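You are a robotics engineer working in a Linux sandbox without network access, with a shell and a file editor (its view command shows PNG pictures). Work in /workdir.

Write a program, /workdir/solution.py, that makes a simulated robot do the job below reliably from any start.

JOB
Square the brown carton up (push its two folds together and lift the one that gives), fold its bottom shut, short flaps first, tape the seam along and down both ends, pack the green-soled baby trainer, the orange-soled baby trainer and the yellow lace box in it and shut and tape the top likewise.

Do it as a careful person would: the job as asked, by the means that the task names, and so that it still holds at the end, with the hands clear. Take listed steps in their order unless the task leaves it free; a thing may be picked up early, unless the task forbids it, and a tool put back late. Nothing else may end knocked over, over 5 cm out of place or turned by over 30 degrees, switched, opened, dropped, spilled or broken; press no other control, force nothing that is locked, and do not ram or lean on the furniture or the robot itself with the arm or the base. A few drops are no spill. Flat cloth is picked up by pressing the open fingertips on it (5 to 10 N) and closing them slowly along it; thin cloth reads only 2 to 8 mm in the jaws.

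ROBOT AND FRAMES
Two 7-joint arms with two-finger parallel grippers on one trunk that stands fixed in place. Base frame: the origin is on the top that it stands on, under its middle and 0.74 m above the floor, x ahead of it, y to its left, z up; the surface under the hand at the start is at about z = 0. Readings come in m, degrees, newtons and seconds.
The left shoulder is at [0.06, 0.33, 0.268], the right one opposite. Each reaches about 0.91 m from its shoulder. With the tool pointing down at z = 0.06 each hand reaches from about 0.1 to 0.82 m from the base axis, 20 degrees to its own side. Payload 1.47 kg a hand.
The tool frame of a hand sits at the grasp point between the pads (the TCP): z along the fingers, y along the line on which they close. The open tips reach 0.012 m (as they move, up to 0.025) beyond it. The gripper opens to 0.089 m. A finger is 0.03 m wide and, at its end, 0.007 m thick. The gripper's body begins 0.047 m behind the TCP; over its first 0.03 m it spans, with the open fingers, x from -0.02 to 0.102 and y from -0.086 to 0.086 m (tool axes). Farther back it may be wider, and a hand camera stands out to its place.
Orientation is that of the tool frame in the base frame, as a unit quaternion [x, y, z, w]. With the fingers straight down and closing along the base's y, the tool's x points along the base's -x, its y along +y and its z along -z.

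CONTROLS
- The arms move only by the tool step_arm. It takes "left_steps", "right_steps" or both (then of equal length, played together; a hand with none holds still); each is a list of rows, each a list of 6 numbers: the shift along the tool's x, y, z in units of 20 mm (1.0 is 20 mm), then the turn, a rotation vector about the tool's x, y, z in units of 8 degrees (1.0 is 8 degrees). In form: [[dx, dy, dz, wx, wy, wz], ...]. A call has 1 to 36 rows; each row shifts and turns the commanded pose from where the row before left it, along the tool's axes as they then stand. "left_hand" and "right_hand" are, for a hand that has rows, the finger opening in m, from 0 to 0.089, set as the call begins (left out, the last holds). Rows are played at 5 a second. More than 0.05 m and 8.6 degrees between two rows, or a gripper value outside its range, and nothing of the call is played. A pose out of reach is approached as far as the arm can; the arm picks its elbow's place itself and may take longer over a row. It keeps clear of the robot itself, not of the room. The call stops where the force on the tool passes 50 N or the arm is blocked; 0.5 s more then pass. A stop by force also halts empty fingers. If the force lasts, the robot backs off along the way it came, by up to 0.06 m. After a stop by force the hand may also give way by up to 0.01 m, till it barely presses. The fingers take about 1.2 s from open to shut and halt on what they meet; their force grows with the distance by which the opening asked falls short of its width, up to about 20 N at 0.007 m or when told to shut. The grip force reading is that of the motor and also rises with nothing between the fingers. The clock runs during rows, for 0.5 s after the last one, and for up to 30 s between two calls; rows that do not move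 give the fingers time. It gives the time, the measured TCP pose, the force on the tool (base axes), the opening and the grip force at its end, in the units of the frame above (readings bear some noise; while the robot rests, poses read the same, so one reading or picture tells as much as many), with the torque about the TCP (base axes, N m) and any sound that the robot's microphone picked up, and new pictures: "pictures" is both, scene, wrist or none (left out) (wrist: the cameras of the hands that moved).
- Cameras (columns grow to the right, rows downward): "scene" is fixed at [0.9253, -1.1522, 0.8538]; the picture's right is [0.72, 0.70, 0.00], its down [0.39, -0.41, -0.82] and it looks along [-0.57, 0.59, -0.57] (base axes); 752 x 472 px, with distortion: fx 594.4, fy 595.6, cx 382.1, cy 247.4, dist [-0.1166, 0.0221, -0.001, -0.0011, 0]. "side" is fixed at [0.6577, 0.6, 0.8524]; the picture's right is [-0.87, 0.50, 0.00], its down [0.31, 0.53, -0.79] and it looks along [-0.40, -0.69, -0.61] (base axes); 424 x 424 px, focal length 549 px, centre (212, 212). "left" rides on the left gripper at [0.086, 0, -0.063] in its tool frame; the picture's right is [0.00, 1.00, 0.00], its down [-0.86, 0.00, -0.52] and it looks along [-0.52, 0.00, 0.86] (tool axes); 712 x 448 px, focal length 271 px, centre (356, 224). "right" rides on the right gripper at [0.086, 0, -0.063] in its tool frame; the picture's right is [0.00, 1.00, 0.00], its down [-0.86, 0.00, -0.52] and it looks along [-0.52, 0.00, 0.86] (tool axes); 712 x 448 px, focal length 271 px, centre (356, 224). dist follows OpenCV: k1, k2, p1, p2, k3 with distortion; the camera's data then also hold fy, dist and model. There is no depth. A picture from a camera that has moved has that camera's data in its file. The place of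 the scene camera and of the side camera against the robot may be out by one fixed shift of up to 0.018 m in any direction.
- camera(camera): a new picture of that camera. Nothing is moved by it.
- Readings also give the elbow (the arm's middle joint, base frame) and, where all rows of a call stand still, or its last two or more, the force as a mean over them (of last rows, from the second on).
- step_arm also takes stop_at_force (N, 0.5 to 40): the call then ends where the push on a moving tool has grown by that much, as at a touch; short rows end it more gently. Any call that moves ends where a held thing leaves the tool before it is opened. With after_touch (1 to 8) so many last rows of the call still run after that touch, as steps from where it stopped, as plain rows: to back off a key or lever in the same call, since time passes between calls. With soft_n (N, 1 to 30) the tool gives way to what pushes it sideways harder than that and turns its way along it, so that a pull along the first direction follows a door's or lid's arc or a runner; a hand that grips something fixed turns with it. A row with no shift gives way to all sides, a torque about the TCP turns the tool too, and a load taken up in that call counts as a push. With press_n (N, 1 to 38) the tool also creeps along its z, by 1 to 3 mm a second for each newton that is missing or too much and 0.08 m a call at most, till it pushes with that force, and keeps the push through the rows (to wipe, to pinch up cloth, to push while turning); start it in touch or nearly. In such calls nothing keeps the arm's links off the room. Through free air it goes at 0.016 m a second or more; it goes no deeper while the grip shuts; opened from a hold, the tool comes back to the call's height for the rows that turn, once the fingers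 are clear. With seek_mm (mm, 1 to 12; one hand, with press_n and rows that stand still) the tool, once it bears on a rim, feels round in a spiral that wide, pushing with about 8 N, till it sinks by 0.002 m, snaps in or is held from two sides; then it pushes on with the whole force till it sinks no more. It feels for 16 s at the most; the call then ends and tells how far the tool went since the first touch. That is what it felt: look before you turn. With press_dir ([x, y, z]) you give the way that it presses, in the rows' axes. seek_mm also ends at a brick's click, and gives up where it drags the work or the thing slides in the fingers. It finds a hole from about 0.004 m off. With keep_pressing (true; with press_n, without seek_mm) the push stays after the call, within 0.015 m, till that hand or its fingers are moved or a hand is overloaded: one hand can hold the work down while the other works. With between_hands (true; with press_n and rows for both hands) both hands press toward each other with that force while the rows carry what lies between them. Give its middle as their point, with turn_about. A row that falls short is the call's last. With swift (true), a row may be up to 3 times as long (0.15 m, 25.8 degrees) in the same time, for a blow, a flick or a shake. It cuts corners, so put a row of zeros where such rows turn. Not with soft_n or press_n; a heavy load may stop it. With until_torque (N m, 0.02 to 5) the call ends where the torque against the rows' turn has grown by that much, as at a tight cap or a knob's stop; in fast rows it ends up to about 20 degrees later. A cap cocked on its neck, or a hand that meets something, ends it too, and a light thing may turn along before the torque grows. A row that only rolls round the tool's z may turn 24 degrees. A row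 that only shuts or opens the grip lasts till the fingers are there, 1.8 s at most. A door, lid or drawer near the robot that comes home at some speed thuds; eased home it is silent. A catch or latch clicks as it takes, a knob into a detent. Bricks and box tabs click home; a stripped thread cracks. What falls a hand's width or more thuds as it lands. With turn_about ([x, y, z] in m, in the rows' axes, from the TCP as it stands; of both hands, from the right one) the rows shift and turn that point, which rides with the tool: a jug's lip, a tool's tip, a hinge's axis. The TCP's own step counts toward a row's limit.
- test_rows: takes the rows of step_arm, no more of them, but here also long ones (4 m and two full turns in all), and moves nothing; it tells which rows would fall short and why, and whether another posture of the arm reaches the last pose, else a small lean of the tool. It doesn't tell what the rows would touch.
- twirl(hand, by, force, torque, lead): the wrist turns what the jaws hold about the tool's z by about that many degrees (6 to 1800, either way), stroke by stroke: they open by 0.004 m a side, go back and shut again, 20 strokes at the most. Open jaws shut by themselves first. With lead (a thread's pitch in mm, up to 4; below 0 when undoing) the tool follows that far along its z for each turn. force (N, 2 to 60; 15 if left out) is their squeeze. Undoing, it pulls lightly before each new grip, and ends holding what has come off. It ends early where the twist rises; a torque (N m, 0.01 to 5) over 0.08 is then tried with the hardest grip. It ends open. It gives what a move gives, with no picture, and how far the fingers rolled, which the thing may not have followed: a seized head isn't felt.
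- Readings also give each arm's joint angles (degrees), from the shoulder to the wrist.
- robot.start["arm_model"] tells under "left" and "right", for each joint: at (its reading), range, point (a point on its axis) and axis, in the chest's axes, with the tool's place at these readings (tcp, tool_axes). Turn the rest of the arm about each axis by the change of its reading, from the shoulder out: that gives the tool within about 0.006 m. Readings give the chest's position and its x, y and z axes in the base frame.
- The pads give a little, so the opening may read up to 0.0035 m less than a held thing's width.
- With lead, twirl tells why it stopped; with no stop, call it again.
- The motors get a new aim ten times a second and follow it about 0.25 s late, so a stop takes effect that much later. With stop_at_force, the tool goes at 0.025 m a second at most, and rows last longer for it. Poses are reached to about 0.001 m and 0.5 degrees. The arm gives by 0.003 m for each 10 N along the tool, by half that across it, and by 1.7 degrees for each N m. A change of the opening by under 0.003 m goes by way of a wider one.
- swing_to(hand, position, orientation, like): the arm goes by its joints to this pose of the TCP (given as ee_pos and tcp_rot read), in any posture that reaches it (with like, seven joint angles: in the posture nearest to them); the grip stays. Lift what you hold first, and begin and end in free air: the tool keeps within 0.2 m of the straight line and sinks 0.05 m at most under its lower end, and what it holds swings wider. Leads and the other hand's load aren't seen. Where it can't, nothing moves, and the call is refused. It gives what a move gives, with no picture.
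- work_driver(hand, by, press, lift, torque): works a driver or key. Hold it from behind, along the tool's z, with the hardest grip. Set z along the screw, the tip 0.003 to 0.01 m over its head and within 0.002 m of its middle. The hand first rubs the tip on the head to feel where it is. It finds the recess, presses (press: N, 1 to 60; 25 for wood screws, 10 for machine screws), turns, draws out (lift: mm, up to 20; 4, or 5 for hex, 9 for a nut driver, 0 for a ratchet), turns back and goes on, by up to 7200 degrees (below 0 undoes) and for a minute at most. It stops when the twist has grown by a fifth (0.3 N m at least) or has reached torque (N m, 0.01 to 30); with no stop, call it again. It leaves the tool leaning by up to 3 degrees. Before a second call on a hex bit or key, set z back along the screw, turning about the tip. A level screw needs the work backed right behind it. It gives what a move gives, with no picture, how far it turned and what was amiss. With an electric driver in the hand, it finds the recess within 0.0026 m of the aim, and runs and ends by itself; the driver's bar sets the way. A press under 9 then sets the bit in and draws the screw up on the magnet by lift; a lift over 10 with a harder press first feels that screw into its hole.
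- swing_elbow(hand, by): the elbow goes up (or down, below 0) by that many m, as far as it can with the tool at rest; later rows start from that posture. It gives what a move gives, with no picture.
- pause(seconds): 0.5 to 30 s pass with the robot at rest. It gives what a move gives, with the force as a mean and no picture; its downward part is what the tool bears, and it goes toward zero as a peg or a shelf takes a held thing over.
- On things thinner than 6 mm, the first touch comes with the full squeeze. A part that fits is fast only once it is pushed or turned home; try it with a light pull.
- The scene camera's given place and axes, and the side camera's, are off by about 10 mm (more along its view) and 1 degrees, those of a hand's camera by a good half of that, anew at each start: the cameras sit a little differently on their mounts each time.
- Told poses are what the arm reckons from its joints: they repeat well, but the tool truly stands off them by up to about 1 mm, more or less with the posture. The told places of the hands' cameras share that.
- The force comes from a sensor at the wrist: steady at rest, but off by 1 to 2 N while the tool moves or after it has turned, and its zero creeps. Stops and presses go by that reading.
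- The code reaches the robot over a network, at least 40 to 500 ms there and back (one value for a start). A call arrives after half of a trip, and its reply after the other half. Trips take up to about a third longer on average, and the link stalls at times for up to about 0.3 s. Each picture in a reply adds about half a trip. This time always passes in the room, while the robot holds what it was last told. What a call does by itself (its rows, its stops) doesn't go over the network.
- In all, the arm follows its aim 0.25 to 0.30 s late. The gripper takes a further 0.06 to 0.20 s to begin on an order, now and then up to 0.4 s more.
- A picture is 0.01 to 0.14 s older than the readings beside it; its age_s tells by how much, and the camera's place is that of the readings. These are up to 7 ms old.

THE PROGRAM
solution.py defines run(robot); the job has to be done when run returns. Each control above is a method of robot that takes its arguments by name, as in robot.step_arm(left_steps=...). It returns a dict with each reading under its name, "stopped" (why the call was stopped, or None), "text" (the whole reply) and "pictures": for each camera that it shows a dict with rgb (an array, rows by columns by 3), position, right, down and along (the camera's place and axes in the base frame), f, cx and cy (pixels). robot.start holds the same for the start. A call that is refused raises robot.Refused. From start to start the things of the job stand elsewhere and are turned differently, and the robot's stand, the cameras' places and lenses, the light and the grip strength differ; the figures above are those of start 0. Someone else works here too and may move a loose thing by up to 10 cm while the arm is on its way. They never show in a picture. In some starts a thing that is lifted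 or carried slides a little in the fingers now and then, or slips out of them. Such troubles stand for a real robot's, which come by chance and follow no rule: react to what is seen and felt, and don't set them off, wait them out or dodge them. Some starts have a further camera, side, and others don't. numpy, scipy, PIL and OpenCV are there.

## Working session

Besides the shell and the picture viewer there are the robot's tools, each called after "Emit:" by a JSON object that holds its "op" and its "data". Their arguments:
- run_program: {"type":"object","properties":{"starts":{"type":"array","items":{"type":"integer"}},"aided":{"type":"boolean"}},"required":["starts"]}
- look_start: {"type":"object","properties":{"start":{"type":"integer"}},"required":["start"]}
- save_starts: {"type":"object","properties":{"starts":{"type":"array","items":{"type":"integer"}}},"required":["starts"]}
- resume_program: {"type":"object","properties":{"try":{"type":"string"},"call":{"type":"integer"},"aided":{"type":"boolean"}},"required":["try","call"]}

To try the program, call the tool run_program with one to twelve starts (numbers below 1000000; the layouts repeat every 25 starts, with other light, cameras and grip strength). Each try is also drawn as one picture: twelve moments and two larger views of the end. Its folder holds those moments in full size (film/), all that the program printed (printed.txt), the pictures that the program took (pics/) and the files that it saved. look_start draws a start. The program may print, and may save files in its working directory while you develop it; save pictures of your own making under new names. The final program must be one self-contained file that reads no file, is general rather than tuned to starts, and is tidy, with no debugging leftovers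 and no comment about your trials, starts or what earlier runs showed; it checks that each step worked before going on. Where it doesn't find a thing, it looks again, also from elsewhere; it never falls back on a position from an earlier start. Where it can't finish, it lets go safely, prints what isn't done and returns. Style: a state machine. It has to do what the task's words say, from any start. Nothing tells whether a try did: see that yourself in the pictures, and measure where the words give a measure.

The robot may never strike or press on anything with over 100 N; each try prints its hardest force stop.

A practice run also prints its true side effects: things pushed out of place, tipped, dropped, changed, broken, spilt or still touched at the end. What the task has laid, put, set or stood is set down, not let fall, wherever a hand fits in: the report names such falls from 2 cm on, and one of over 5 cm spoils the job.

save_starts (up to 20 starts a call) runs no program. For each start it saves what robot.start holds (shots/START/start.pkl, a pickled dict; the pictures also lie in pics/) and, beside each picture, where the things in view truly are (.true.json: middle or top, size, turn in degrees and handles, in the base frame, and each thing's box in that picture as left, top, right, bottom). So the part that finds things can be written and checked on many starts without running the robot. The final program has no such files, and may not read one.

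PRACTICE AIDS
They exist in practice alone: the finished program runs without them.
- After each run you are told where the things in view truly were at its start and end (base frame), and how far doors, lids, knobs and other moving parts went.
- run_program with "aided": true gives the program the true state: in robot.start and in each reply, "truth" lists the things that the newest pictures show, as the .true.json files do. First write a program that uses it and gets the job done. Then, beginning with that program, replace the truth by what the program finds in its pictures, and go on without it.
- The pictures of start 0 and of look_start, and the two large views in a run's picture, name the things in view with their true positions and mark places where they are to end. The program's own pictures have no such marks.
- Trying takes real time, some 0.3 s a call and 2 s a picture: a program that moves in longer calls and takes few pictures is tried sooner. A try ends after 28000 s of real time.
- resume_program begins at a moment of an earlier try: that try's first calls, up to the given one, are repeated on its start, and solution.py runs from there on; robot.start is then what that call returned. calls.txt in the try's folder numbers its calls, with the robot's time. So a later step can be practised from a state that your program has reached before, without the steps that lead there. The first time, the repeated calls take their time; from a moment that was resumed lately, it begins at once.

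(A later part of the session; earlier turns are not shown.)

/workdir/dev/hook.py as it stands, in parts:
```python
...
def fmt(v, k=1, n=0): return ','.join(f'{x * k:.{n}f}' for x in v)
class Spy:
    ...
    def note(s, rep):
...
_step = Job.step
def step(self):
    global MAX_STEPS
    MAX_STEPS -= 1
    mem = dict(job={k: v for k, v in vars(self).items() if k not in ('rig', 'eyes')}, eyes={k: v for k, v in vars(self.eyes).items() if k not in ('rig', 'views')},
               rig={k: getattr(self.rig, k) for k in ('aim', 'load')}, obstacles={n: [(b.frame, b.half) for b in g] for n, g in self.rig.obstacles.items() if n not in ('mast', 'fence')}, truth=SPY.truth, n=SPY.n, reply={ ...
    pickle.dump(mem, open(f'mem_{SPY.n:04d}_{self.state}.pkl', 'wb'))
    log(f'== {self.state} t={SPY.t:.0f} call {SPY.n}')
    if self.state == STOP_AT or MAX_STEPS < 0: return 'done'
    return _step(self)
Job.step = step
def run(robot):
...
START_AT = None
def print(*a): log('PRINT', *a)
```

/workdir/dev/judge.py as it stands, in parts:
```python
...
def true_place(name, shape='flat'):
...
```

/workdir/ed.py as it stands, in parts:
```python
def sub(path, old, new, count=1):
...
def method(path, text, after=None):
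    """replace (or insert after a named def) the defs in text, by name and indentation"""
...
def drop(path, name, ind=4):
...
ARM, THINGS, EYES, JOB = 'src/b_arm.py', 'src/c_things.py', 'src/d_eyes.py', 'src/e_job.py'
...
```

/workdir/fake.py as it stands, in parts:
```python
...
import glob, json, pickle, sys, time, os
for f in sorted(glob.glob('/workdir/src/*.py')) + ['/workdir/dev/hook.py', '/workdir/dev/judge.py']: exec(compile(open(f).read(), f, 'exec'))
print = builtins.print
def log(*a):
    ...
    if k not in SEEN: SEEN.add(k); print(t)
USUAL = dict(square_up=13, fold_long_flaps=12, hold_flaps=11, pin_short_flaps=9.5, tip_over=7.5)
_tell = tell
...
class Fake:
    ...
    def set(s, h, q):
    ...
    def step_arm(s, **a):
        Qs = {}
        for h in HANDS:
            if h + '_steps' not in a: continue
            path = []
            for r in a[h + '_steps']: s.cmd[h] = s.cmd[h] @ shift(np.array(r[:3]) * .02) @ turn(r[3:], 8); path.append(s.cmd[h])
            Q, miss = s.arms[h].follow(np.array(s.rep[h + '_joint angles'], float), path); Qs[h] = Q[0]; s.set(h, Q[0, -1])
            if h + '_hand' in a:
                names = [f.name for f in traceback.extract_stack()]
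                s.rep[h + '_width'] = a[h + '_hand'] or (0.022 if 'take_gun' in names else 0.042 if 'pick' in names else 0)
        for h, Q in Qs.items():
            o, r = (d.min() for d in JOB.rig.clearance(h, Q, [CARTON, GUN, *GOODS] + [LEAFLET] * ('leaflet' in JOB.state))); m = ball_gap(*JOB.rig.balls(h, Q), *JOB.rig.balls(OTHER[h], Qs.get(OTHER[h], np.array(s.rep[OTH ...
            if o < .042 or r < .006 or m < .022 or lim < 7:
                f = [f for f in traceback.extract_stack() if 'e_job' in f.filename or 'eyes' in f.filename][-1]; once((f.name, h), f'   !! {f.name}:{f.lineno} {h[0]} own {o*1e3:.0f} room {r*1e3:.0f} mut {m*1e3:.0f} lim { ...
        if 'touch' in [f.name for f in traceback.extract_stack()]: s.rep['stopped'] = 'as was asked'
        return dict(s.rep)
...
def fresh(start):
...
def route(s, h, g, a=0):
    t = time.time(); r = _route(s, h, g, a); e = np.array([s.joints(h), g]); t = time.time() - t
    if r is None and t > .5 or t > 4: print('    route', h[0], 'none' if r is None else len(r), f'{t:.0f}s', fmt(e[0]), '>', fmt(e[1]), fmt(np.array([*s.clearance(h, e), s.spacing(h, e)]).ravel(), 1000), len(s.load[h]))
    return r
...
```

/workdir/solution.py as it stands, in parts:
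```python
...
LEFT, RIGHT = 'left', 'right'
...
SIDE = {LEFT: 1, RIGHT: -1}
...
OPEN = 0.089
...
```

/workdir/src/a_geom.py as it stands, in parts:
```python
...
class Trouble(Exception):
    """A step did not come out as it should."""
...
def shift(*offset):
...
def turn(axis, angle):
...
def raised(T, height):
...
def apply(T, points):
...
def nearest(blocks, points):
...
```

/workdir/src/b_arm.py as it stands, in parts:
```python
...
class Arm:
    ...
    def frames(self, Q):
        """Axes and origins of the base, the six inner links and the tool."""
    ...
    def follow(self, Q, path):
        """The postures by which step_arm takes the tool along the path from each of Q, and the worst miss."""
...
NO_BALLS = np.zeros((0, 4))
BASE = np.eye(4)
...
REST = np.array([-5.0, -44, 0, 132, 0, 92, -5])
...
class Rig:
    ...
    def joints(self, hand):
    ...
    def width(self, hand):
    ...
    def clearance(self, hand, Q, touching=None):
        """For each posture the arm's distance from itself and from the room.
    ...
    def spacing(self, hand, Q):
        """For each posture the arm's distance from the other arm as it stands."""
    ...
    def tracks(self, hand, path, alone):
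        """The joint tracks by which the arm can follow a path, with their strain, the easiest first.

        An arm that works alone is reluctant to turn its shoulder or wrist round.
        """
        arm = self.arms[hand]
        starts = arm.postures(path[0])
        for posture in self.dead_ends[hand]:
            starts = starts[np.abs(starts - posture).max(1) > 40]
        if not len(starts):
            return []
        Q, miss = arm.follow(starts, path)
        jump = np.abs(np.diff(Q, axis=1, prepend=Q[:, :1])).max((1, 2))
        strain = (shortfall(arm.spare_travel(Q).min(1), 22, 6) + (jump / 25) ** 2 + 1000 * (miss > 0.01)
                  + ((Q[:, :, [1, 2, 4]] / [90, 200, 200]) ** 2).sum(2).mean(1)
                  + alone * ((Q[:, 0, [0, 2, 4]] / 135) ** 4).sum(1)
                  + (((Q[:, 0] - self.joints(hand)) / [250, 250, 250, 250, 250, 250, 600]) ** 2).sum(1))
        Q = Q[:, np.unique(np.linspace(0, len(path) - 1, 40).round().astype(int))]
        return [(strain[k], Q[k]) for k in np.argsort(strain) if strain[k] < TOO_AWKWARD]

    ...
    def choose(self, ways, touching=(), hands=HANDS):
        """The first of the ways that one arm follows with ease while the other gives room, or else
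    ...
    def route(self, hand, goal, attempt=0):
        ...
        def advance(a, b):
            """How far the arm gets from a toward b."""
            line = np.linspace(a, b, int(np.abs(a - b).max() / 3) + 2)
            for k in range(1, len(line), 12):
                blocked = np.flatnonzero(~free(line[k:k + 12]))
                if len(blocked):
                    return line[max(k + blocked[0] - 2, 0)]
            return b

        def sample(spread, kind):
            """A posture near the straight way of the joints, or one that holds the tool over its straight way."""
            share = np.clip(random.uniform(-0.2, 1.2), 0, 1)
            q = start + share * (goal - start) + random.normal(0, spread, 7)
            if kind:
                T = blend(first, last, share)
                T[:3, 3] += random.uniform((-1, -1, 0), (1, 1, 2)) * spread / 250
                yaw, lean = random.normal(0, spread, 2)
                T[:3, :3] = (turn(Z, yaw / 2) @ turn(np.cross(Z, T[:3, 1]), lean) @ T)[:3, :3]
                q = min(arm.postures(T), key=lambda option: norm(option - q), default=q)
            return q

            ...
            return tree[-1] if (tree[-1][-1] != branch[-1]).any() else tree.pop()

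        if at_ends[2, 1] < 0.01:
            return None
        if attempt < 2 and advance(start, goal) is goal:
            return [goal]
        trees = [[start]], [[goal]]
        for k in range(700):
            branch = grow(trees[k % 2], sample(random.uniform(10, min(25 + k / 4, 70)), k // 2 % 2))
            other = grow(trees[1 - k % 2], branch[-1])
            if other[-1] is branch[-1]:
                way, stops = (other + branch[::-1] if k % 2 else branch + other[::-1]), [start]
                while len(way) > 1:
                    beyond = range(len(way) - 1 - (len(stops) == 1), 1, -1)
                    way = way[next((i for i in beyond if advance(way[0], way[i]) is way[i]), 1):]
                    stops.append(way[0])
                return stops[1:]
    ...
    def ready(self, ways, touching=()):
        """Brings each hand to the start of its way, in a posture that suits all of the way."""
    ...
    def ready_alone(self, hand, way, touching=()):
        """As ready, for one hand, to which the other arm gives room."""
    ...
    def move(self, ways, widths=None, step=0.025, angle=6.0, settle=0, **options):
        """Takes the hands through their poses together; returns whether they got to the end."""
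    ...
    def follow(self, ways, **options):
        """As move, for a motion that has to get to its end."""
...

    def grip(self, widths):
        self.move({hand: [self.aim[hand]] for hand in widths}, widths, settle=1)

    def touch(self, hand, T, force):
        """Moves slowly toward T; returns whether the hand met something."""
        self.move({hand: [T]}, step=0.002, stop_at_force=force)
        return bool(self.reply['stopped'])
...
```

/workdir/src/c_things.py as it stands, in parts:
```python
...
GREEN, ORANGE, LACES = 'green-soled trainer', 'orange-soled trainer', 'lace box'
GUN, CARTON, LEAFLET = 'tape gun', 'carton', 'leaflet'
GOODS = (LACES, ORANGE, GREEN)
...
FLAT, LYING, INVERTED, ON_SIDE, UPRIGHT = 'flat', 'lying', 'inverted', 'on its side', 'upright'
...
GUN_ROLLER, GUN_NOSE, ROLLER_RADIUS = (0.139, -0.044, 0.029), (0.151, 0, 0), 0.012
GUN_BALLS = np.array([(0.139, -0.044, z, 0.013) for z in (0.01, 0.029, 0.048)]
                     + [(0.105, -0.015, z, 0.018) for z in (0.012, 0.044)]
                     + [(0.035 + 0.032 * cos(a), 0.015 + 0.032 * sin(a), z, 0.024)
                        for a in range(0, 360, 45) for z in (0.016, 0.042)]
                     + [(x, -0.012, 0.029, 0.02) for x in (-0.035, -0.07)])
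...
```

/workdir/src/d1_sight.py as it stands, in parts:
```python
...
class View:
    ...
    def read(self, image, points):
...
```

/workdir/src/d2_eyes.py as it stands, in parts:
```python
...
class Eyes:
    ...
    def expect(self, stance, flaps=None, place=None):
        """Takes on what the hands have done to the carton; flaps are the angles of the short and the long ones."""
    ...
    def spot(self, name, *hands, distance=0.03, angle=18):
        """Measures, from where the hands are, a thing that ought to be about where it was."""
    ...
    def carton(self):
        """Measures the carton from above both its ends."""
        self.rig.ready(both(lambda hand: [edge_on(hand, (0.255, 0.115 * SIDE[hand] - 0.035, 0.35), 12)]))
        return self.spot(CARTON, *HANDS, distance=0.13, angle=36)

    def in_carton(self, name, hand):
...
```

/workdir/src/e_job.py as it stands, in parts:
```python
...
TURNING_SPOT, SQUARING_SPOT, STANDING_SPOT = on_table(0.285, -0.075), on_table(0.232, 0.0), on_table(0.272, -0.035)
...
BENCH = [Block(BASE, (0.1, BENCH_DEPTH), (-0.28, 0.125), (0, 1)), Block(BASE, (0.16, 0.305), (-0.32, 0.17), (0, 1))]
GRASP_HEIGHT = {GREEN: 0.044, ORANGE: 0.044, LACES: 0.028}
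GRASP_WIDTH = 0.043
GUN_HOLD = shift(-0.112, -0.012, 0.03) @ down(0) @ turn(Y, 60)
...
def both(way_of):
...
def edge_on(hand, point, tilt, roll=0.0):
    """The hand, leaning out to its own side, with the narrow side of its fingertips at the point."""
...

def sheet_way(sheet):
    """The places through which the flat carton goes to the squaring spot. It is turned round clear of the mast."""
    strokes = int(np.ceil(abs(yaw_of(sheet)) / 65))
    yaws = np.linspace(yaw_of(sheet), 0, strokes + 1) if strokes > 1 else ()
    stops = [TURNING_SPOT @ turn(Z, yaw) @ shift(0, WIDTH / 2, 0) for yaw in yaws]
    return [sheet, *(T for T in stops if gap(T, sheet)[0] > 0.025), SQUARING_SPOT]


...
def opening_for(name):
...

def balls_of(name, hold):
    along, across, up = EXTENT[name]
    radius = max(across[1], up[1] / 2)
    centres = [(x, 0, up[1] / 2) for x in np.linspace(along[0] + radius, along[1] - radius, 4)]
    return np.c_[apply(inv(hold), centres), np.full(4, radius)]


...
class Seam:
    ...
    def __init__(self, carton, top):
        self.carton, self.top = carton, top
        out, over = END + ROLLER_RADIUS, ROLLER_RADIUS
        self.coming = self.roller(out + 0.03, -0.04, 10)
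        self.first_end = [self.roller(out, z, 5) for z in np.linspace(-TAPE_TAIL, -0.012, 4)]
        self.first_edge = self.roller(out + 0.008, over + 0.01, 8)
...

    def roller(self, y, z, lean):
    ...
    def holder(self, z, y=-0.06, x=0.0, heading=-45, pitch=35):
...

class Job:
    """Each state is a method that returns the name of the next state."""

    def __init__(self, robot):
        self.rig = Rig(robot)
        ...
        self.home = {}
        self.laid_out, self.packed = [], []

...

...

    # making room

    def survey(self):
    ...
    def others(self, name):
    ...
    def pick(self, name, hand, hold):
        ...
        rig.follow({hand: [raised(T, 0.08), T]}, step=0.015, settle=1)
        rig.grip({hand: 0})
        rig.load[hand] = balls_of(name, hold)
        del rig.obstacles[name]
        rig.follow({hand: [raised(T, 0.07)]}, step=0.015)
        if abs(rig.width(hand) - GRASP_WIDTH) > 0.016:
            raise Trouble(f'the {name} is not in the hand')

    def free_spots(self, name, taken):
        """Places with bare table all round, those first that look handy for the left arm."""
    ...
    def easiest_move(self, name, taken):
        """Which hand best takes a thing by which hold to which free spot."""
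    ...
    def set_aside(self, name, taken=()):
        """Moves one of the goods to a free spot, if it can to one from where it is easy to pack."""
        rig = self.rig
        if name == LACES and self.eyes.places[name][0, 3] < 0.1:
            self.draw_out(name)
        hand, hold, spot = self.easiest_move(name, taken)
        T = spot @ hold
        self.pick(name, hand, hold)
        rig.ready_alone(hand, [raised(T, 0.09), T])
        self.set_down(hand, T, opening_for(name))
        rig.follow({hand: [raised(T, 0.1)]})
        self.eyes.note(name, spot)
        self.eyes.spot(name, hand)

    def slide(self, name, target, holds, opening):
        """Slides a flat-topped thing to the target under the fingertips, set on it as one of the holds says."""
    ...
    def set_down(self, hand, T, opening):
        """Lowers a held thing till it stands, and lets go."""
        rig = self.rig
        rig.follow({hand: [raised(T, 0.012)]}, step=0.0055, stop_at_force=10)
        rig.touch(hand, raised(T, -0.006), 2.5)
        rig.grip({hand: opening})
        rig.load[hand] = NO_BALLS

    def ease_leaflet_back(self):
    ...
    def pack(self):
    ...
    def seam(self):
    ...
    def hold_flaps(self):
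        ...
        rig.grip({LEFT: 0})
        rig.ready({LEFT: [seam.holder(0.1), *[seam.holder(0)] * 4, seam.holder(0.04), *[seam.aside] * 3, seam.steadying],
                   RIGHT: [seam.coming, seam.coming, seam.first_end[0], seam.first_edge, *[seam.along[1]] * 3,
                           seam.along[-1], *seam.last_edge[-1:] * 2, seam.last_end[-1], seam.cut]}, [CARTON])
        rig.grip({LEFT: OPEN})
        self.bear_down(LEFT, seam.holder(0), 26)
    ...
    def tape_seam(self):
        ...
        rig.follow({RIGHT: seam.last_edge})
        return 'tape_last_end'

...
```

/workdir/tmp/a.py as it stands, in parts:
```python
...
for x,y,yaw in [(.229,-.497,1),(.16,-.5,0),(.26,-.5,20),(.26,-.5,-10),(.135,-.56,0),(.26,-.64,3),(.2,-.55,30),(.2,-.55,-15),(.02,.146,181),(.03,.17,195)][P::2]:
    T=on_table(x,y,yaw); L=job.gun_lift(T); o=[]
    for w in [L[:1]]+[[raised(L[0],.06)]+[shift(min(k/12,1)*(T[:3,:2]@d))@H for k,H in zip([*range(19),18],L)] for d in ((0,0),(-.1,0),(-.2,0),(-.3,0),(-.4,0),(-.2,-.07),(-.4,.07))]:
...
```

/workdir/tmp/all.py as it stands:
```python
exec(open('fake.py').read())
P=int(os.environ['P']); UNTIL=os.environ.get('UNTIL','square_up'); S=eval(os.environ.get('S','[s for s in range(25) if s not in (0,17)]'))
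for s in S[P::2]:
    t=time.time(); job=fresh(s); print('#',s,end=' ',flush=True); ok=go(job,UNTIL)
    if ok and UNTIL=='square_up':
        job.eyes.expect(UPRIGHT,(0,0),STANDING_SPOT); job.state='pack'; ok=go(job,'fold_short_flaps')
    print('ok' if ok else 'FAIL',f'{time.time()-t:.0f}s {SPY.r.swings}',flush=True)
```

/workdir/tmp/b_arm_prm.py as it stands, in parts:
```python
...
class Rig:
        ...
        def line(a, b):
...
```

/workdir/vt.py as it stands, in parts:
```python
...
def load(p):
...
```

View /workdir/tmp/m.png

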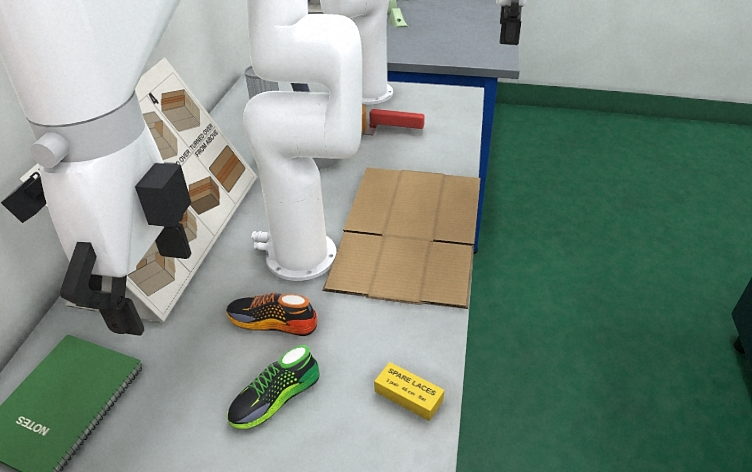

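```bash
cd /workdir && python3 - <<'EOF'
from ed import *
drop(JOB,'gun_lift')
method(JOB, '''
def gun_lift(back, aside):
    """Poses of the gun, in the frame in which it lay, as it is raised on its nose, which is drawn back and aside."""
    nose = shift(GUN_NOSE)
    way = [shift(-back * min(angle / 60, 1), aside * min(angle / 60, 1) ** 2, 0.002 * (angle > 0)) @ nose @ turn(Y, angle) @ inv(nose)
           for angle in range(0, 91, 5)]
    return way + [raised(way[-1], 0.08)]
''', after='sheet_way')
s=open(JOB).read()
a=s.index('        self.laid_out, self.packed = [], []'); b=s.index('    # making room')
s=s[:a]+'''        self.laid_out, self.packed, self.taped = [], [], []
        self.held = None
        self.interrupted = None
        self.failures = collections.Counter()

    def run(self):
        while self.state != 'done':
            try:
                self.state = self.step()
            except (Trouble, self.rig.robot.Refused) as trouble:
                print(f'{self.state}: {trouble}')
                self.failures[self.state] += 1
                if self.state not in RECOVERY:
                    self.interrupted = self.state
                self.state = RECOVERY.get(self.state, 'back_off')

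    def step(self):
        return getattr(self, self.state)()

    # after trouble

    def back_off(self):
        rig = self.rig
        low = {hand: T for hand, T in rig.aim.items() if T[2, 3] < 0.3 or len(rig.load[hand])}
        if low:
            rig.move({hand: [shift(0, -0.1 * T[1, 2], 0.13) @ T] for hand, T in low.items()}, step=0.005, stop_at_force=25)
        return 'free_hands'

    def free_hands(self):
        if self.held and self.still_held():
            name, hand, hold = self.held
            if name == GUN:
                self.lay_gun_down()
            else:
                spots = [self.eyes.places[name], *itertools.islice(self.free_spots(name, BENCH), 40)]
                self.lay_down(spots[self.rig.choose([[raised(spot @ hold, 0.09), spot @ hold] for spot in spots], (), [hand])[2] or 0])
        return 'weigh_up'

    def weigh_up(self):
        hopeless = self.held or max(self.failures.values()) > TRIES
        return 'give_up' if hopeless else 'look_again' if self.home else 'survey'

    def look_again(self):
        self.eyes.survey([name for name in (CARTON, GUN, *GOODS) if name not in self.packed])
        return 'take_gun' if self.interrupted in TAPING else self.interrupted

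    def give_up(self):
        steps = {'square the carton up': self.eyes.stance != FLAT, 'shut and tape its bottom': INVERTED in self.taped,
                 **{'pack the ' + name: name in self.packed for name in GOODS}, 'shut and tape its top': UPRIGHT in self.taped}
        print('Not done:', ', '.join(step for step, done in steps.items() if not done) or 'tidy up')
        return 'done'

'''+s[b:]
s=s.replace('''class Job:
''','''TRIES = 5
RECOVERY = {'back_off': 'free_hands', 'free_hands': 'weigh_up', 'look_again': 'back_off'}
TAPING = ('hold_flaps', 'tape_first_end', 'tape_seam', 'tape_last_end', 'check_seam')


class Job:
''')
open(JOB,'w').write(s)
sub(JOB, """        hand, hold, spot = self.easiest_move(name, taken)
        T = spot @ hold
        self.pick(name, hand, hold)
        rig.ready_alone(hand, [raised(T, 0.09), T])
        self.set_down(hand, T, opening_for(name))
""", """        hand, hold, spot = self.easiest_move(name, taken)
        self.pick(name, hand, hold)
        self.lay_down(spot)

    def lay_down(self, spot):
        rig, (name, hand, hold) = self.rig, self.held
        T = spot @ hold
        rig.ready_alone(hand, [raised(T, 0.09), T])
        self.set_down(hand, T, opening_for(name))
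""")
sub(JOB, """to pack.\"\"\"
        rig = self.rig
""", """to pack.\"\"\"
""")
sub(JOB, """        rig.grip({hand: 0})
        rig.load[hand] = balls_of(name, hold)
        del rig.obstacles[name]
        rig.follow({hand: [raised(T, 0.07)]}, step=0.015)
        if abs(rig.width(hand) - GRASP_WIDTH) > 0.016:
            raise Trouble(f'the {name} is not in the hand')
""", """        self.take_hold(name, hand, hold)
        rig.follow({hand: [raised(T, 0.07)]}, step=0.015)
        self.check_hold()

    def take_hold(self, name, hand, hold):
        rig = self.rig
        rig.grip({hand: 0})
        self.held, rig.load[hand] = (name, hand, hold), balls_of(name, hold)
        self.check_hold()
        del rig.obstacles[name]

    def let_go(self, opening):
        hand = self.held[1]
        self.held, self.rig.load[hand] = None, NO_BALLS
        self.rig.grip({hand: opening})

    def still_held(self):
        name, hand, _ = self.held
        if abs(self.rig.width(hand) / GRASP_WIDTH[name] - 1) > 0.4:
            self.let_go(OPEN)
        return bool(self.held)

    def check_hold(self):
        name = self.held[0]
        if not self.still_held():
            raise Trouble(f'the {name} is not in the hand')
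""")
sub(JOB, "GRASP_WIDTH = 0.043", "GRASP_WIDTH = {GREEN: 0.043, ORANGE: 0.043, LACES: 0.039, GUN: 0.022}")
sub(JOB, """        rig.follow({hand: [raised(T, 0.012)]}, step=0.0055, stop_at_force=10)
        rig.touch(hand, raised(T, -0.006), 2.5)
        rig.grip({hand: opening})
        rig.load[hand] = NO_BALLS
""", """        self.check_hold()
        rig.follow({hand: [raised(T, 0.012)]}, step=0.0055, stop_at_force=10)
        rig.touch(hand, raised(T, -0.006), 2.5)
        self.let_go(opening)
""")
sub(JOB, "def balls_of(name, hold):\n", "def balls_of(name, hold):\n    if name == GUN:\n        return np.c_[apply(inv(hold), GUN_BALLS[:, :3]), GUN_BALLS[:, 3]]\n")
method(JOB, '''
    def easiest_lift(self, place):
        """A way for the right hand, in the frame of the lying gun, that raises it clear of everything."""
        def room(T):
            return nearest(self.others(GUN), apply(place @ T, GUN_BALLS[:, :3]))

        lifts = [gun_lift(back, aside) for back in (0, 0.1, 0.2, 0.3, 0.4) for aside in (0, -0.06, 0.06)]
        ways = [[raised(GUN_HOLD, 0.09), *(lift @ GUN_HOLD)] for lift in np.array(lifts) if min(map(room, lift)) > min(room(BASE) - 0.005, 0.04)]
        index = self.rig.choose([list(place @ way) for way in ways], [GUN], [RIGHT])[2]
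        if index is None:
            raise Trouble('the right hand does not get at the tape gun')
        return ways[index]

    def take_gun(self):
        rig, eyes, hand = self.rig, self.eyes, RIGHT
        eyes.carton()
        rig.grip({hand: 0.055})
        lift = self.easiest_lift(eyes.places[GUN])
        rig.ready_alone(hand, list(eyes.places[GUN] @ lift), [GUN])
        way = eyes.spot(GUN, hand) @ lift
        rig.follow({hand: way[:2]}, step=0.015, settle=1)
        self.take_hold(GUN, hand, GUN_HOLD)
        rig.follow({hand: way[2:]}, settle=2)
        self.check_hold()
        return 'hold_flaps'
''', after='fold_long_flaps')
method(JOB, '''
    def lay_gun_down(self):
        rig, hand, place = self.rig, RIGHT, self.eyes.places[GUN]
        way = list(place @ self.easiest_lift(place))[::-1]
        rig.ready_alone(hand, way)
        self.check_hold()
        rig.follow({hand: way[:-1]}, step=0.015, settle=1)
        self.let_go(0.055)
        self.eyes.note(GUN, place)
        rig.follow({hand: way[-1:]})
        self.eyes.spot(GUN, hand)

    def put_gun_back(self):
        if self.held:
            self.lay_gun_down()
        return 'check_seam'

    def check_seam(self):
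        self.eyes.carton()
        self.taped.append(self.eyes.stance)
        return 'lay_on_side' if self.eyes.stance == INVERTED else 'done'
''', after='tape_last_end')
sub('fake.py', "0.022 if 'take_gun' in names", "0.022 if 'take_gun' in names")
sub('dev/hook.py', "    return _step(self)\n", "    try: return _step(self)\n    except Trouble as e: log('EXC', [f.name for f in traceback.extract_tb(e.__traceback__)[2:]], e); raise\n")
sub('dev/hook.py', "def print(*a): log('PRINT', *a)", "")if 0 else None
sub(EYES, """        self.rig.ready(both(lambda hand: [edge_on""", """        self.rig.grip(both(lambda hand: OPEN))
        self.rig.ready(both(lambda hand: [edge_on""")
sub(EYES, """        self.rig.grip(both(lambda hand: OPEN))
        self.rig.ready(both(lambda hand: [edge_on(hand, (0.255, 0.115 * SIDE[hand] - 0.035, 0.35), 12)]))
""", """        self.rig.ready(both(lambda hand: [edge_on(hand, (0.255, 0.115 * SIDE[hand] - 0.035, 0.35), 12)]))
        self.rig.grip(both(lambda hand: OPEN))
""")
method(ARM, '''
    def grip(self, widths):
        widths = {hand: width for hand, width in widths.items() if abs(width - self.width(hand)) > 0.001}
        if widths:
            self.move({hand: [self.aim[hand]] for hand in widths}, widths, settle=1)
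''')
EOF
sed -i "/^def print(\*a): log/d" dev/hook.py; S="[6,13,11,7]" UNTIL=done T=300 ./par tmp/all.py
```

```text
# 6     plan pick 5.6 mut 225 | l 7,22,63,146,153,-74,10 o/r 52,30 lim 21
    route l none 5s 12,29,59,146,148,-72,16 > 61,20,-53,122,-2,88,155 52,147,28,46,225,421 4
    route l 5 5s 12,29,59,146,148,-72,16 > -99,-44,102,121,16,91,135 52,141,28,46,225,338 4
== clear_bench 15.4s 9 swings
== clear_bench 20.0s 17 swings
    plan take_gun 4.7 mut 280 | r -65,-97,-101,168,-44,82,-80 o/r 67,21 lim 13
   !! pin_short_flaps:546 r own 107 room 77 mut 19 lim 28 q 63,-23,-4,143,-2,60,-120
    plan take_gun 4.7 mut 280 | r -65,-97,-101,168,-44,82,-80 o/r 67,21 lim 13
    route l none 3s -5,-44,0,132,0,92,-5 > 22,7,60,121,132,-35,-110 139,144,83,31,149,67 0
    route l none 4s -5,-44,0,132,0,92,-5 > -139,-5,-141,120,138,-33,-115 139,146,83,31,149,63 0
    plan hold_flaps 15.1 mut 44 | l 70,4,8,119,143,-32,-120 o/r 123,24 lim 4 | r 6,13,50,96,20,85,50 o/r 98,26 lim 49
    route l none 5s -5,-44,0,132,0,92,-5 > 70,4,8,119,143,-32,-120 139,148,83,31,149,59 0
    plan hold_flaps 24.1 mut 28 | l -175,-14,-99,123,120,-41,-100 o/r 113,26 lim 0 | r 6,13,50,96,20,85,50 o/r 98,26 lim 49
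    route l none 5s -5,-44,0,132,0,92,-5 > -175,-14,-99,123,120,-41,-100 139,138,83,31,149,75 0
EXC hold_flaps the work is out of reach for the left and right arm [('hold_flaps', 644), ('ready', 372)]
FAIL 82s 167
# 11     route l none 4s -5,-44,0,132,0,92,-5 > -3,7,84,109,143,-45,-125 139,131,83,31,133,51 0
    plan hold_flaps 13.8 mut 43 | l 63,1,13,108,154,-42,-135 o/r 130,35 lim 4 | r -3,19,66,83,13,95,60 o/r 82,66 lim 49
    route l none 5s -5,-44,0,132,0,92,-5 > 63,1,13,108,154,-42,-135 139,136,83,31,133,43 0
    plan hold_flaps 15.0 mut 43 | l -117,-1,-167,108,154,-42,-135 o/r 130,35 lim 4 | r -3,19,66,83,13,95,60 o/r 82,66 lim 49
    route l none 4s -5,-44,0,132,0,92,-5 > -117,-1,-167,108,154,-42,-135 139,136,83,31,133,43 0
    plan hold_flaps 18.5 mut 43 | l -174,-4,-108,109,149,-44,-130 o/r 123,37 lim 1 | r -3,19,66,83,13,95,60 o/r 82,66 lim 49
    route l none 3s -5,-44,0,132,0,92,-5 > -174,-4,-108,109,149,-44,-130 139,134,83,31,133,47 0
EXC hold_flaps the work is out of reach for the left and right arm [('hold_flaps', 644), ('ready', 372)]
FAIL 42s 89
# 13     plan square_up 14.7 mut 134 | l 125,54,-103,147,-121,-67,-110 o/r 82,2 lim 19 | r 98,32,-101,151,-134,-61,140 o/r 97,55 lim 25
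    plan pick 5.1 mut 284 | l 127,49,-105,148,-145,-68,110 o/r 84,21 lim 27
   !! pin_short_flaps:546 r own 107 room 77 mut 19 lim 28 q 63,-23,-4,143,-2,60,-120
    route l none 4s -5,-44,0,132,0,92,-5 > 22,7,60,121,132,-35,-110 139,144,83,31,149,67 0
    route l none 4s -5,-44,0,132,0,92,-5 > -139,-5,-141,120,138,-33,-115 139,146,83,31,149,63 0
    plan hold_flaps 15.1 mut 44 | l 70,4,8,119,143,-32,-120 o/r 123,24 lim 4 | r 6,13,50,96,20,85,50 o/r 98,50 lim 49
    route l none 4s -5,-44,0,132,0,92,-5 > 70,4,8,119,143,-32,-120 139,148,83,31,149,59 0
    plan hold_flaps 24.1 mut 28 | l -175,-14,-99,123,120,-41,-100 o/r 113,26 lim 0 | r 6,13,50,96,20,85,50 o/r 98,50 lim 49
    route l none 4s -5,-44,0,132,0,92,-5 > -175,-14,-99,123,120,-41,-100 139,138,83,31,149,75 0
EXC hold_flaps the work is out of reach for the left and right arm [('hold_flaps', 644), ('ready', 372)]
FAIL 63s 158
# 7     route l none 5s -5,-44,0,132,0,92,-5 > 22,7,60,121,132,-35,-110 139,144,83,31,149,67 0
    route l none 5s -5,-44,0,132,0,92,-5 > -139,-5,-141,120,138,-33,-115 139,146,83,31,149,63 0
    plan hold_flaps 15.1 mut 44 | l 70,4,8,119,143,-32,-120 o/r 123,24 lim 4 | r 6,13,50,96,20,85,50 o/r 98,54 lim 49
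    route l none 5s -5,-44,0,132,0,92,-5 > 70,4,8,119,143,-32,-120 139,148,83,31,149,59 0
    plan hold_flaps 24.1 mut 28 | l -175,-14,-99,123,120,-41,-100 o/r 113,26 lim 0 | r 6,13,50,96,20,85,50 o/r 98,54 lim 49
    route l none 5s -5,-44,0,132,0,92,-5 > -175,-14,-99,123,120,-41,-100 139,138,83,31,149,75 0
EXC hold_flaps the work is out of reach for the left and right arm [('hold_flaps', 644), ('ready', 372)]
FAIL 52s 154
```

```bash
cd /workdir && python3 - <<'EOF'
from ed import *
sub(ARM, "return line[max(k + blocked[0] - 2, 0)]", "return line[int(0.7 * (k + blocked[0] - 1))]")
sub(ARM, '"""How far the arm gets from a toward b."""', '"""b, if the arm gets there from a; else a posture well before it is blocked."""')
sub(ARM, '''            """A posture near the straight way of the joints, or one that holds the tool over its straight way."""''', '''            """A posture near the straight way of the joints, the same with the wrist high, or one that
            holds the tool over its straight way."""''')
sub(ARM, "            if kind:\n", "            if kind == 1:\n                q[[1, 3]] = q[1] * random.uniform(), random.uniform(50, 110)\n            if kind == 2:\n")
sub(ARM, "k // 2 % 2))", "k // 2 % 3))")
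sub(ARM, "random.uniform(10, min(25 + k / 4, 70))", "random.uniform(5, min(25 + k / 4, 60))")
sub('fake.py', "if r is None and t > .5 or t > 4:", "if r is None and t > .5 or t > 2:")
sub('fake.py', "m < .022", "m < .018")
EOF
S="[6,13,11,7]" UNTIL=done T=300 ./par tmp/all.py | cut -c1-150
```

```text
# 6     plan pick 5.6 mut 225 | l 7,22,63,146,153,-74,10 o/r 52,30 lim 21
    route l 5 3s 12,29,59,146,148,-72,16 > 61,20,-53,122,-2,88,155 52,147,28,46,225,421 4
== clear_bench 20.8s 18 swings
    plan take_gun 4.7 mut 280 | r -65,-97,-101,168,-44,82,-80 o/r 67,21 lim 13
    route r none 5s -27,-37,-17,130,-31,109,-44 > -3,19,66,83,13,95,60 117,134,81,27,158,51 23
    route r 5 3s -27,-37,-17,130,-31,109,-44 > 38,11,13,82,27,99,50 117,130,81,27,158,31 23
    plan lay_gun_down 4.0 mut 279 | r -29,-37,-16,130,-30,108,-45 o/r 67,21 lim 13
    plan take_gun 4.7 mut 280 | r -65,-97,-101,168,-44,82,-80 o/r 67,21 lim 13
    route l none 4s -5,-44,0,132,0,92,-5 > 22,7,60,121,132,-35,-110 139,144,83,31,149,67 0
    route l none 4s -5,-44,0,132,0,92,-5 > -139,-5,-141,120,138,-33,-115 139,146,83,31,149,63 0
    plan hold_flaps 15.1 mut 44 | l 70,4,8,119,143,-32,-120 o/r 123,24 lim 4 | r 6,13,50,96,20,85,50 o/r 98,26 lim 49
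    route l none 4s -5,-44,0,132,0,92,-5 > 70,4,8,119,143,-32,-120 139,148,83,31,149,59 0
    plan hold_flaps 24.1 mut 28 | l -175,-14,-99,123,120,-41,-100 o/r 113,26 lim 0 | r 6,13,50,96,20,85,50 o/r 98,26 lim 49
    route l none 3s -5,-44,0,132,0,92,-5 > -175,-14,-99,123,120,-41,-100 139,138,83,31,149,75 0
EXC hold_flaps the work is out of reach for the left and right arm [('hold_flaps', 644), ('ready', 375)]
FAIL 82s 173
# 11     route r none 4s -76,-34,-13,132,-37,85,-81 > -3,19,66,83,13,95,60 139,134,81,27,386,133 23
    route r none 6s -76,-34,-13,132,-37,85,-81 > -3,19,66,83,13,95,60 139,134,81,27,386,133 23
    route r 4 4s -76,-34,-13,132,-37,85,-81 > 38,11,13,82,27,99,50 139,130,81,27,386,133 23
    route r 4 4s -76,-34,-13,132,-37,85,-81 > 38,11,13,82,27,99,50 139,130,81,27,386,133 23
    route l none 5s -5,-44,0,132,0,92,-5 > -6,11,90,110,137,-47,-120 139,128,83,31,133,31 0
    plan hold_flaps 24.5 mut 20 | l 63,1,13,108,154,-42,-135 o/r 130,35 lim 4 | r 38,11,13,82,27,99,50 o/r 77,66 lim 46
    route l none 4s -5,-44,0,132,0,92,-5 > 63,1,13,108,154,-42,-135 139,136,83,31,133,20 0
    plan hold_flaps inf
EXC hold_flaps the work is out of reach for the left and right arm [('hold_flaps', 644), ('ready', 375)]
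FAIL 46s 85
# 13     plan square_up 14.7 mut 134 | l 125,54,-103,147,-121,-67,-110 o/r 82,2 lim 19 | r 98,32,-101,151,-134,-61,140 o/r 97,55 lim 25
    route r 5 3s -48,-16,-22,116,-34,89,-69 > -3,19,66,83,13,95,60 140,134,81,27,146,51 23
    plan pick 5.1 mut 284 | l 127,49,-105,148,-145,-68,110 o/r 84,21 lim 27
    route l none 4s 124,48,-99,150,-141,-63,109 > 54,-7,13,126,-24,73,-10 86,147,34,41,306,177 4
    route l 7 4s 124,48,-99,150,-141,-63,109 > 105,-9,-35,125,-30,76,-5 86,147,34,41,306,177 4
    route r 5 3s -48,-16,-22,116,-34,89,-69 > 6,13,50,96,20,85,50 140,146,81,27,429,149 23
    route r 5 4s -48,-16,-22,116,-34,89,-69 > 6,13,50,96,20,85,50 140,146,81,27,429,149 23
    route l none 4s -5,-44,0,132,0,92,-5 > 22,7,60,121,132,-35,-110 139,144,83,31,149,67 0
    route l none 4s -5,-44,0,132,0,92,-5 > -139,-5,-141,120,138,-33,-115 139,146,83,31,149,63 0
    plan hold_flaps 15.1 mut 44 | l 70,4,8,119,143,-32,-120 o/r 123,24 lim 4 | r 6,13,50,96,20,85,50 o/r 98,50 lim 49
    route l none 4s -5,-44,0,132,0,92,-5 > 70,4,8,119,143,-32,-120 139,148,83,31,149,59 0
    plan hold_flaps 24.1 mut 28 | l -175,-14,-99,123,120,-41,-100 o/r 113,26 lim 0 | r 6,13,50,96,20,85,50 o/r 98,50 lim 49
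    route l none 4s -5,-44,0,132,0,92,-5 > -175,-14,-99,123,120,-41,-100 139,138,83,31,149,75 0
EXC hold_flaps the work is out of reach for the left and right arm [('hold_flaps', 644), ('ready', 375)]
FAIL 66s 162
# 7     route r none 4s -48,-35,-11,133,-36,85,-82 > -3,19,66,83,13,95,60 138,134,81,27,141,51 23
    route r 4 4s -48,-35,-11,133,-36,85,-82 > 38,11,13,82,27,99,50 138,130,81,27,141,31 23
    route l none 5s -5,-44,0,132,0,92,-5 > 22,7,60,121,132,-35,-110 139,144,83,31,149,67 0
    route l none 5s -5,-44,0,132,0,92,-5 > -139,-5,-141,120,138,-33,-115 139,146,83,31,149,63 0
    plan hold_flaps 15.1 mut 44 | l 70,4,8,119,143,-32,-120 o/r 123,24 lim 4 | r 6,13,50,96,20,85,50 o/r 98,54 lim 49
    route l none 5s -5,-44,0,132,0,92,-5 > 70,4,8,119,143,-32,-120 139,148,83,31,149,59 0
    plan hold_flaps 24.1 mut 28 | l -175,-14,-99,123,120,-41,-100 o/r 113,26 lim 0 | r 6,13,50,96,20,85,50 o/r 98,54 lim 49
    route l none 4s -5,-44,0,132,0,92,-5 > -175,-14,-99,123,120,-41,-100 139,138,83,31,149,75 0
EXC hold_flaps the work is out of reach for the left and right arm [('hold_flaps', 644), ('ready', 375)]
FAIL 56s 156
```

```bash
cd /workdir && cat > tmp/a.py <<'EOF'
exec(open('fake.py').read())
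job=fresh(7); rig=job.rig
for n in (LEAFLET,): job.eyes.note(n,true_place(n))
job.eyes.expect(UPRIGHT,(87,47),STANDING_SPOT); rig.load[RIGHT]=balls_of(GUN,GUN_HOLD)
SPY.r.set(LEFT,REST); SPY.r.set(RIGHT,np.array([6,13,50,96,20,85,50.])); rig.reply=dict(SPY.r.rep); rig.reply['left_width']=0; rig.reply['right_width']=.022
g=np.array([22,7,60,121,132,-35,-110.]); h=LEFT
def show(Q): print(*[fmt(d,1000) for d in (*rig.clearance(h,Q),rig.spacing(h,Q))],sep=' | ')
show(np.linspace(REST,g,8))
for j in range(7):
    show(g+np.outer([-40,-20,-10,10,20,40],np.eye(7)[j]))
print(rig.arms[h].frames(g)[1][0,[4,6,7]],rig.arms[RIGHT].frames(rig.joints(RIGHT))[1][0,[4,6,7]])
EOF
python3 - < tmp/a.py
```

```text
139,141,143,145,147,149,151,144 | 83,86,78,87,104,108,89,29 | 149,50,-26,-61,-62,-27,15,71
144,144,144,144,144,144 | 66,56,29,1,-45,-10 | -58,-43,16,102,39,81
144,144,144,144,144,144 | -64,-4,18,-33,-55,-64 | 46,63,73,71,29,-59
144,144,144,144,142,142 | 67,50,23,3,-37,-18 | -51,-37,19,102,40,86
144,144,144,126,100,44 | 70,63,59,-33,-57,16 | -69,8,34,61,23,4
144,144,144,144,144,144 | 54,54,50,11,-3,41 | 81,71,72,71,73,81
82,117,132,151,151,151 | 54,46,34,30,47,54 | -9,34,56,71,71,47
144,144,144,144,144,144 | 28,28,28,28,28,28 | 71,71,71,71,71,71
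[[ 0.1    0.265  0.556]
 [ 0.133 -0.06   0.426]
 [ 0.269 -0.095  0.209]] [[ 0.154 -0.28   0.546]
 [ 0.353  0.01   0.536]
 [ 0.274  0.111  0.311]]
```

```bash
cd /workdir && python3 - <<'EOF'
from ed import *
sub(ARM, "k // 2 % 3))", "2 if lever > 0.1 else k // 2 % 3))")
sub(ARM, "+ alone * ((Q[:, 0, [0, 2, 4]] / 135) ** 4).sum(1)", "+ 2 * (Q[:, 0, 5] < 0) + alone * ((Q[:, 0, [0, 2]] / 135) ** 4).sum(1)")
sub(ARM, "An arm that works alone is reluctant to turn its shoulder or wrist round.", "An arm is reluctant to turn its wrist over, and if it works alone, to turn its shoulder round.")
sub(JOB, "        self.coming = self.roller(out + 0.03, -0.04, 10)\n", "        self.coming = [self.roller(-0.12, 0.085, 20), self.roller(out + 0.03, 0.085, 10), self.roller(out + 0.03, -0.04, 10)]\n")
sub(JOB, """        rig.ready({LEFT: [seam.holder(0.1), *[seam.holder(0)] * 4, seam.holder(0.04), *[seam.aside] * 3, seam.steadying],
                   RIGHT: [seam.coming, seam.coming, seam.first_end[0], seam.first_edge, *[seam.along[1]] * 3,
                           seam.along[-1], *seam.last_edge[-1:] * 2, seam.last_end[-1], seam.cut]}, [CARTON])
""", """        rig.ready({LEFT: [*[seam.aside] * 3, seam.holder(0.08), *[seam.holder(0)] * 3, seam.holder(0.04), *[seam.aside] * 3, seam.steadying],
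                   RIGHT: [*seam.coming, seam.coming[-1], seam.first_end[0], seam.first_edge, *[seam.along[1]] * 3,
                           seam.along[-1], *seam.last_edge[-1:] * 2, seam.last_end[-1], seam.cut]}, [CARTON])
        rig.follow({RIGHT: seam.coming}, step=0.015)
        rig.follow({LEFT: [seam.holder(0.08)]})
""")
EOF
S="[6,13,11,7]" UNTIL=done T=300 ./par tmp/all.py | cut -c1-150
```

```text
# 6     plan pick 6.0 mut 225 | l 7,22,63,146,153,-74,10 o/r 52,30 lim 21
    route l 5 3s 12,29,59,146,148,-72,16 > 61,20,-53,122,-2,88,155 52,147,28,46,225,421 4
== clear_bench 20.7s 18 swings
    plan take_gun 4.7 mut 280 | r -65,-97,-101,168,-44,82,-80 o/r 67,21 lim 13
    route l none 5s -5,-44,0,132,0,92,-5 > 19,15,73,110,152,-49,-145 139,126,83,25,350,50 0
    route l none 5s -5,-44,0,132,0,92,-5 > -155,-12,-115,110,158,-48,-150 139,128,83,25,350,50 0
    plan hold_flaps 13.4 mut 43 | l 51,7,33,109,168,-46,-160 o/r 130,36 lim 7 | r -5,-17,6,90,28,134,10 o/r 73,70 lim 44
    route l none 5s -5,-44,0,132,0,92,-5 > 51,7,33,109,168,-46,-160 139,130,83,25,350,50 0
    plan hold_flaps 25.0 mut 8 | l 108,-21,-28,142,-21,38,25 o/r 112,16 lim 31 | r -5,-17,6,90,28,134,10 o/r 73,70 lim 44
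   !! bear_down:635 l own 119 room 48 mut 12 lim 35 q 84,-10,-22,146,-55,16,67
== hold_flaps 25.2s 10 swings
   !! tape_first_end:655 r own 118 room 153 mut 9 lim 72 q 23,19,37,69,17,106,62
   !! tape_seam:662 l own 120 room 65 mut 14 lim 35 q 87,-16,-23,144,-47,23,58
    plan take_gun 4.7 mut 280 | r -65,-97,-101,168,-44,82,-80 o/r 67,21 lim 13
    route l 4 2s -5,-44,0,132,0,92,-5 > 19,15,73,110,152,-49,-145 139,126,83,40,340,47 0
ok 79s 175
# 11     route l none 5s -5,-44,0,132,0,92,-5 > 19,15,73,110,152,-49,-145 139,126,83,25,350,50 0
    route l none 5s -5,-44,0,132,0,92,-5 > -155,-12,-115,110,158,-48,-150 139,128,83,25,350,50 0
    plan hold_flaps 13.4 mut 43 | l 51,7,33,109,168,-46,-160 o/r 130,36 lim 7 | r -5,-17,6,90,28,134,10 o/r 73,71 lim 44
    route l none 5s -5,-44,0,132,0,92,-5 > 51,7,33,109,168,-46,-160 139,130,83,25,350,50 0
    plan hold_flaps 25.0 mut 8 | l 108,-21,-28,142,-21,38,25 o/r 112,16 lim 31 | r -5,-17,6,90,28,134,10 o/r 73,71 lim 44
== hold_flaps 27.6s 11 swings
    plan lay_down 4.2 mut 450 | r 102,-36,-58,155,142,-53,105 o/r 89,45 lim 22
    route r none 6s 59,27,21,105,-12,50,-4 > 102,-36,-58,155,142,-53,105 153,89,38,50,51,461 4
    plan lay_down 5.3 mut 398 | r 120,41,-120,156,-137,-57,-5 o/r 89,45 lim 20
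    route l 4 2s -5,-44,0,132,0,92,-5 > 19,15,73,110,152,-49,-145 139,126,83,40,340,47 0
ok 76s 174
# 13     plan lay_down 12.4 mut 22 | r 62,25,26,105,-32,55,-75 o/r 153,31 lim 74
    route l none 5s -5,-44,0,132,0,92,-5 > 19,15,73,110,152,-49,-145 139,126,83,25,350,50 0
    route l none 4s -5,-44,0,132,0,92,-5 > -155,-12,-115,110,158,-48,-150 139,128,83,25,350,50 0
    plan hold_flaps 13.4 mut 43 | l 51,7,33,109,168,-46,-160 o/r 130,36 lim 7 | r -5,-17,6,90,28,134,10 o/r 73,92 lim 44
    route l none 5s -5,-44,0,132,0,92,-5 > 51,7,33,109,168,-46,-160 139,130,83,25,350,50 0
    plan hold_flaps 25.0 mut 8 | l 108,-21,-28,142,-21,38,25 o/r 112,16 lim 31 | r -5,-17,6,90,28,134,10 o/r 73,92 lim 44
   !! bear_down:635 l own 119 room 48 mut 12 lim 35 q 84,-10,-22,146,-55,16,67
== hold_flaps 24.9s 11 swings
   !! tape_first_end:655 r own 118 room 162 mut 9 lim 72 q 23,19,37,69,17,106,62
   !! tape_seam:662 l own 120 room 65 mut 14 lim 35 q 87,-16,-23,144,-47,23,58
    route l 4 3s -5,-44,0,132,0,92,-5 > 19,15,73,110,152,-49,-145 139,126,83,40,340,47 0
ok 69s 164
# 7     route l none 5s -5,-44,0,132,0,92,-5 > 19,15,73,110,152,-49,-145 139,126,83,25,350,50 0
    route l none 5s -5,-44,0,132,0,92,-5 > -155,-12,-115,110,158,-48,-150 139,128,83,25,350,50 0
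    plan hold_flaps 13.4 mut 43 | l 51,7,33,109,168,-46,-160 o/r 130,36 lim 7 | r -5,-17,6,90,28,134,10 o/r 73,92 lim 44
    route l none 5s -5,-44,0,132,0,92,-5 > 51,7,33,109,168,-46,-160 139,130,83,25,350,50 0
    plan hold_flaps 25.0 mut 8 | l 108,-21,-28,142,-21,38,25 o/r 112,16 lim 31 | r -5,-17,6,90,28,134,10 o/r 73,92 lim 44
== hold_flaps 26.2s 11 swings
    route l 4 3s -5,-44,0,132,0,92,-5 > 19,15,73,110,152,-49,-145 139,126,83,40,340,47 0
ok 59s 160
```

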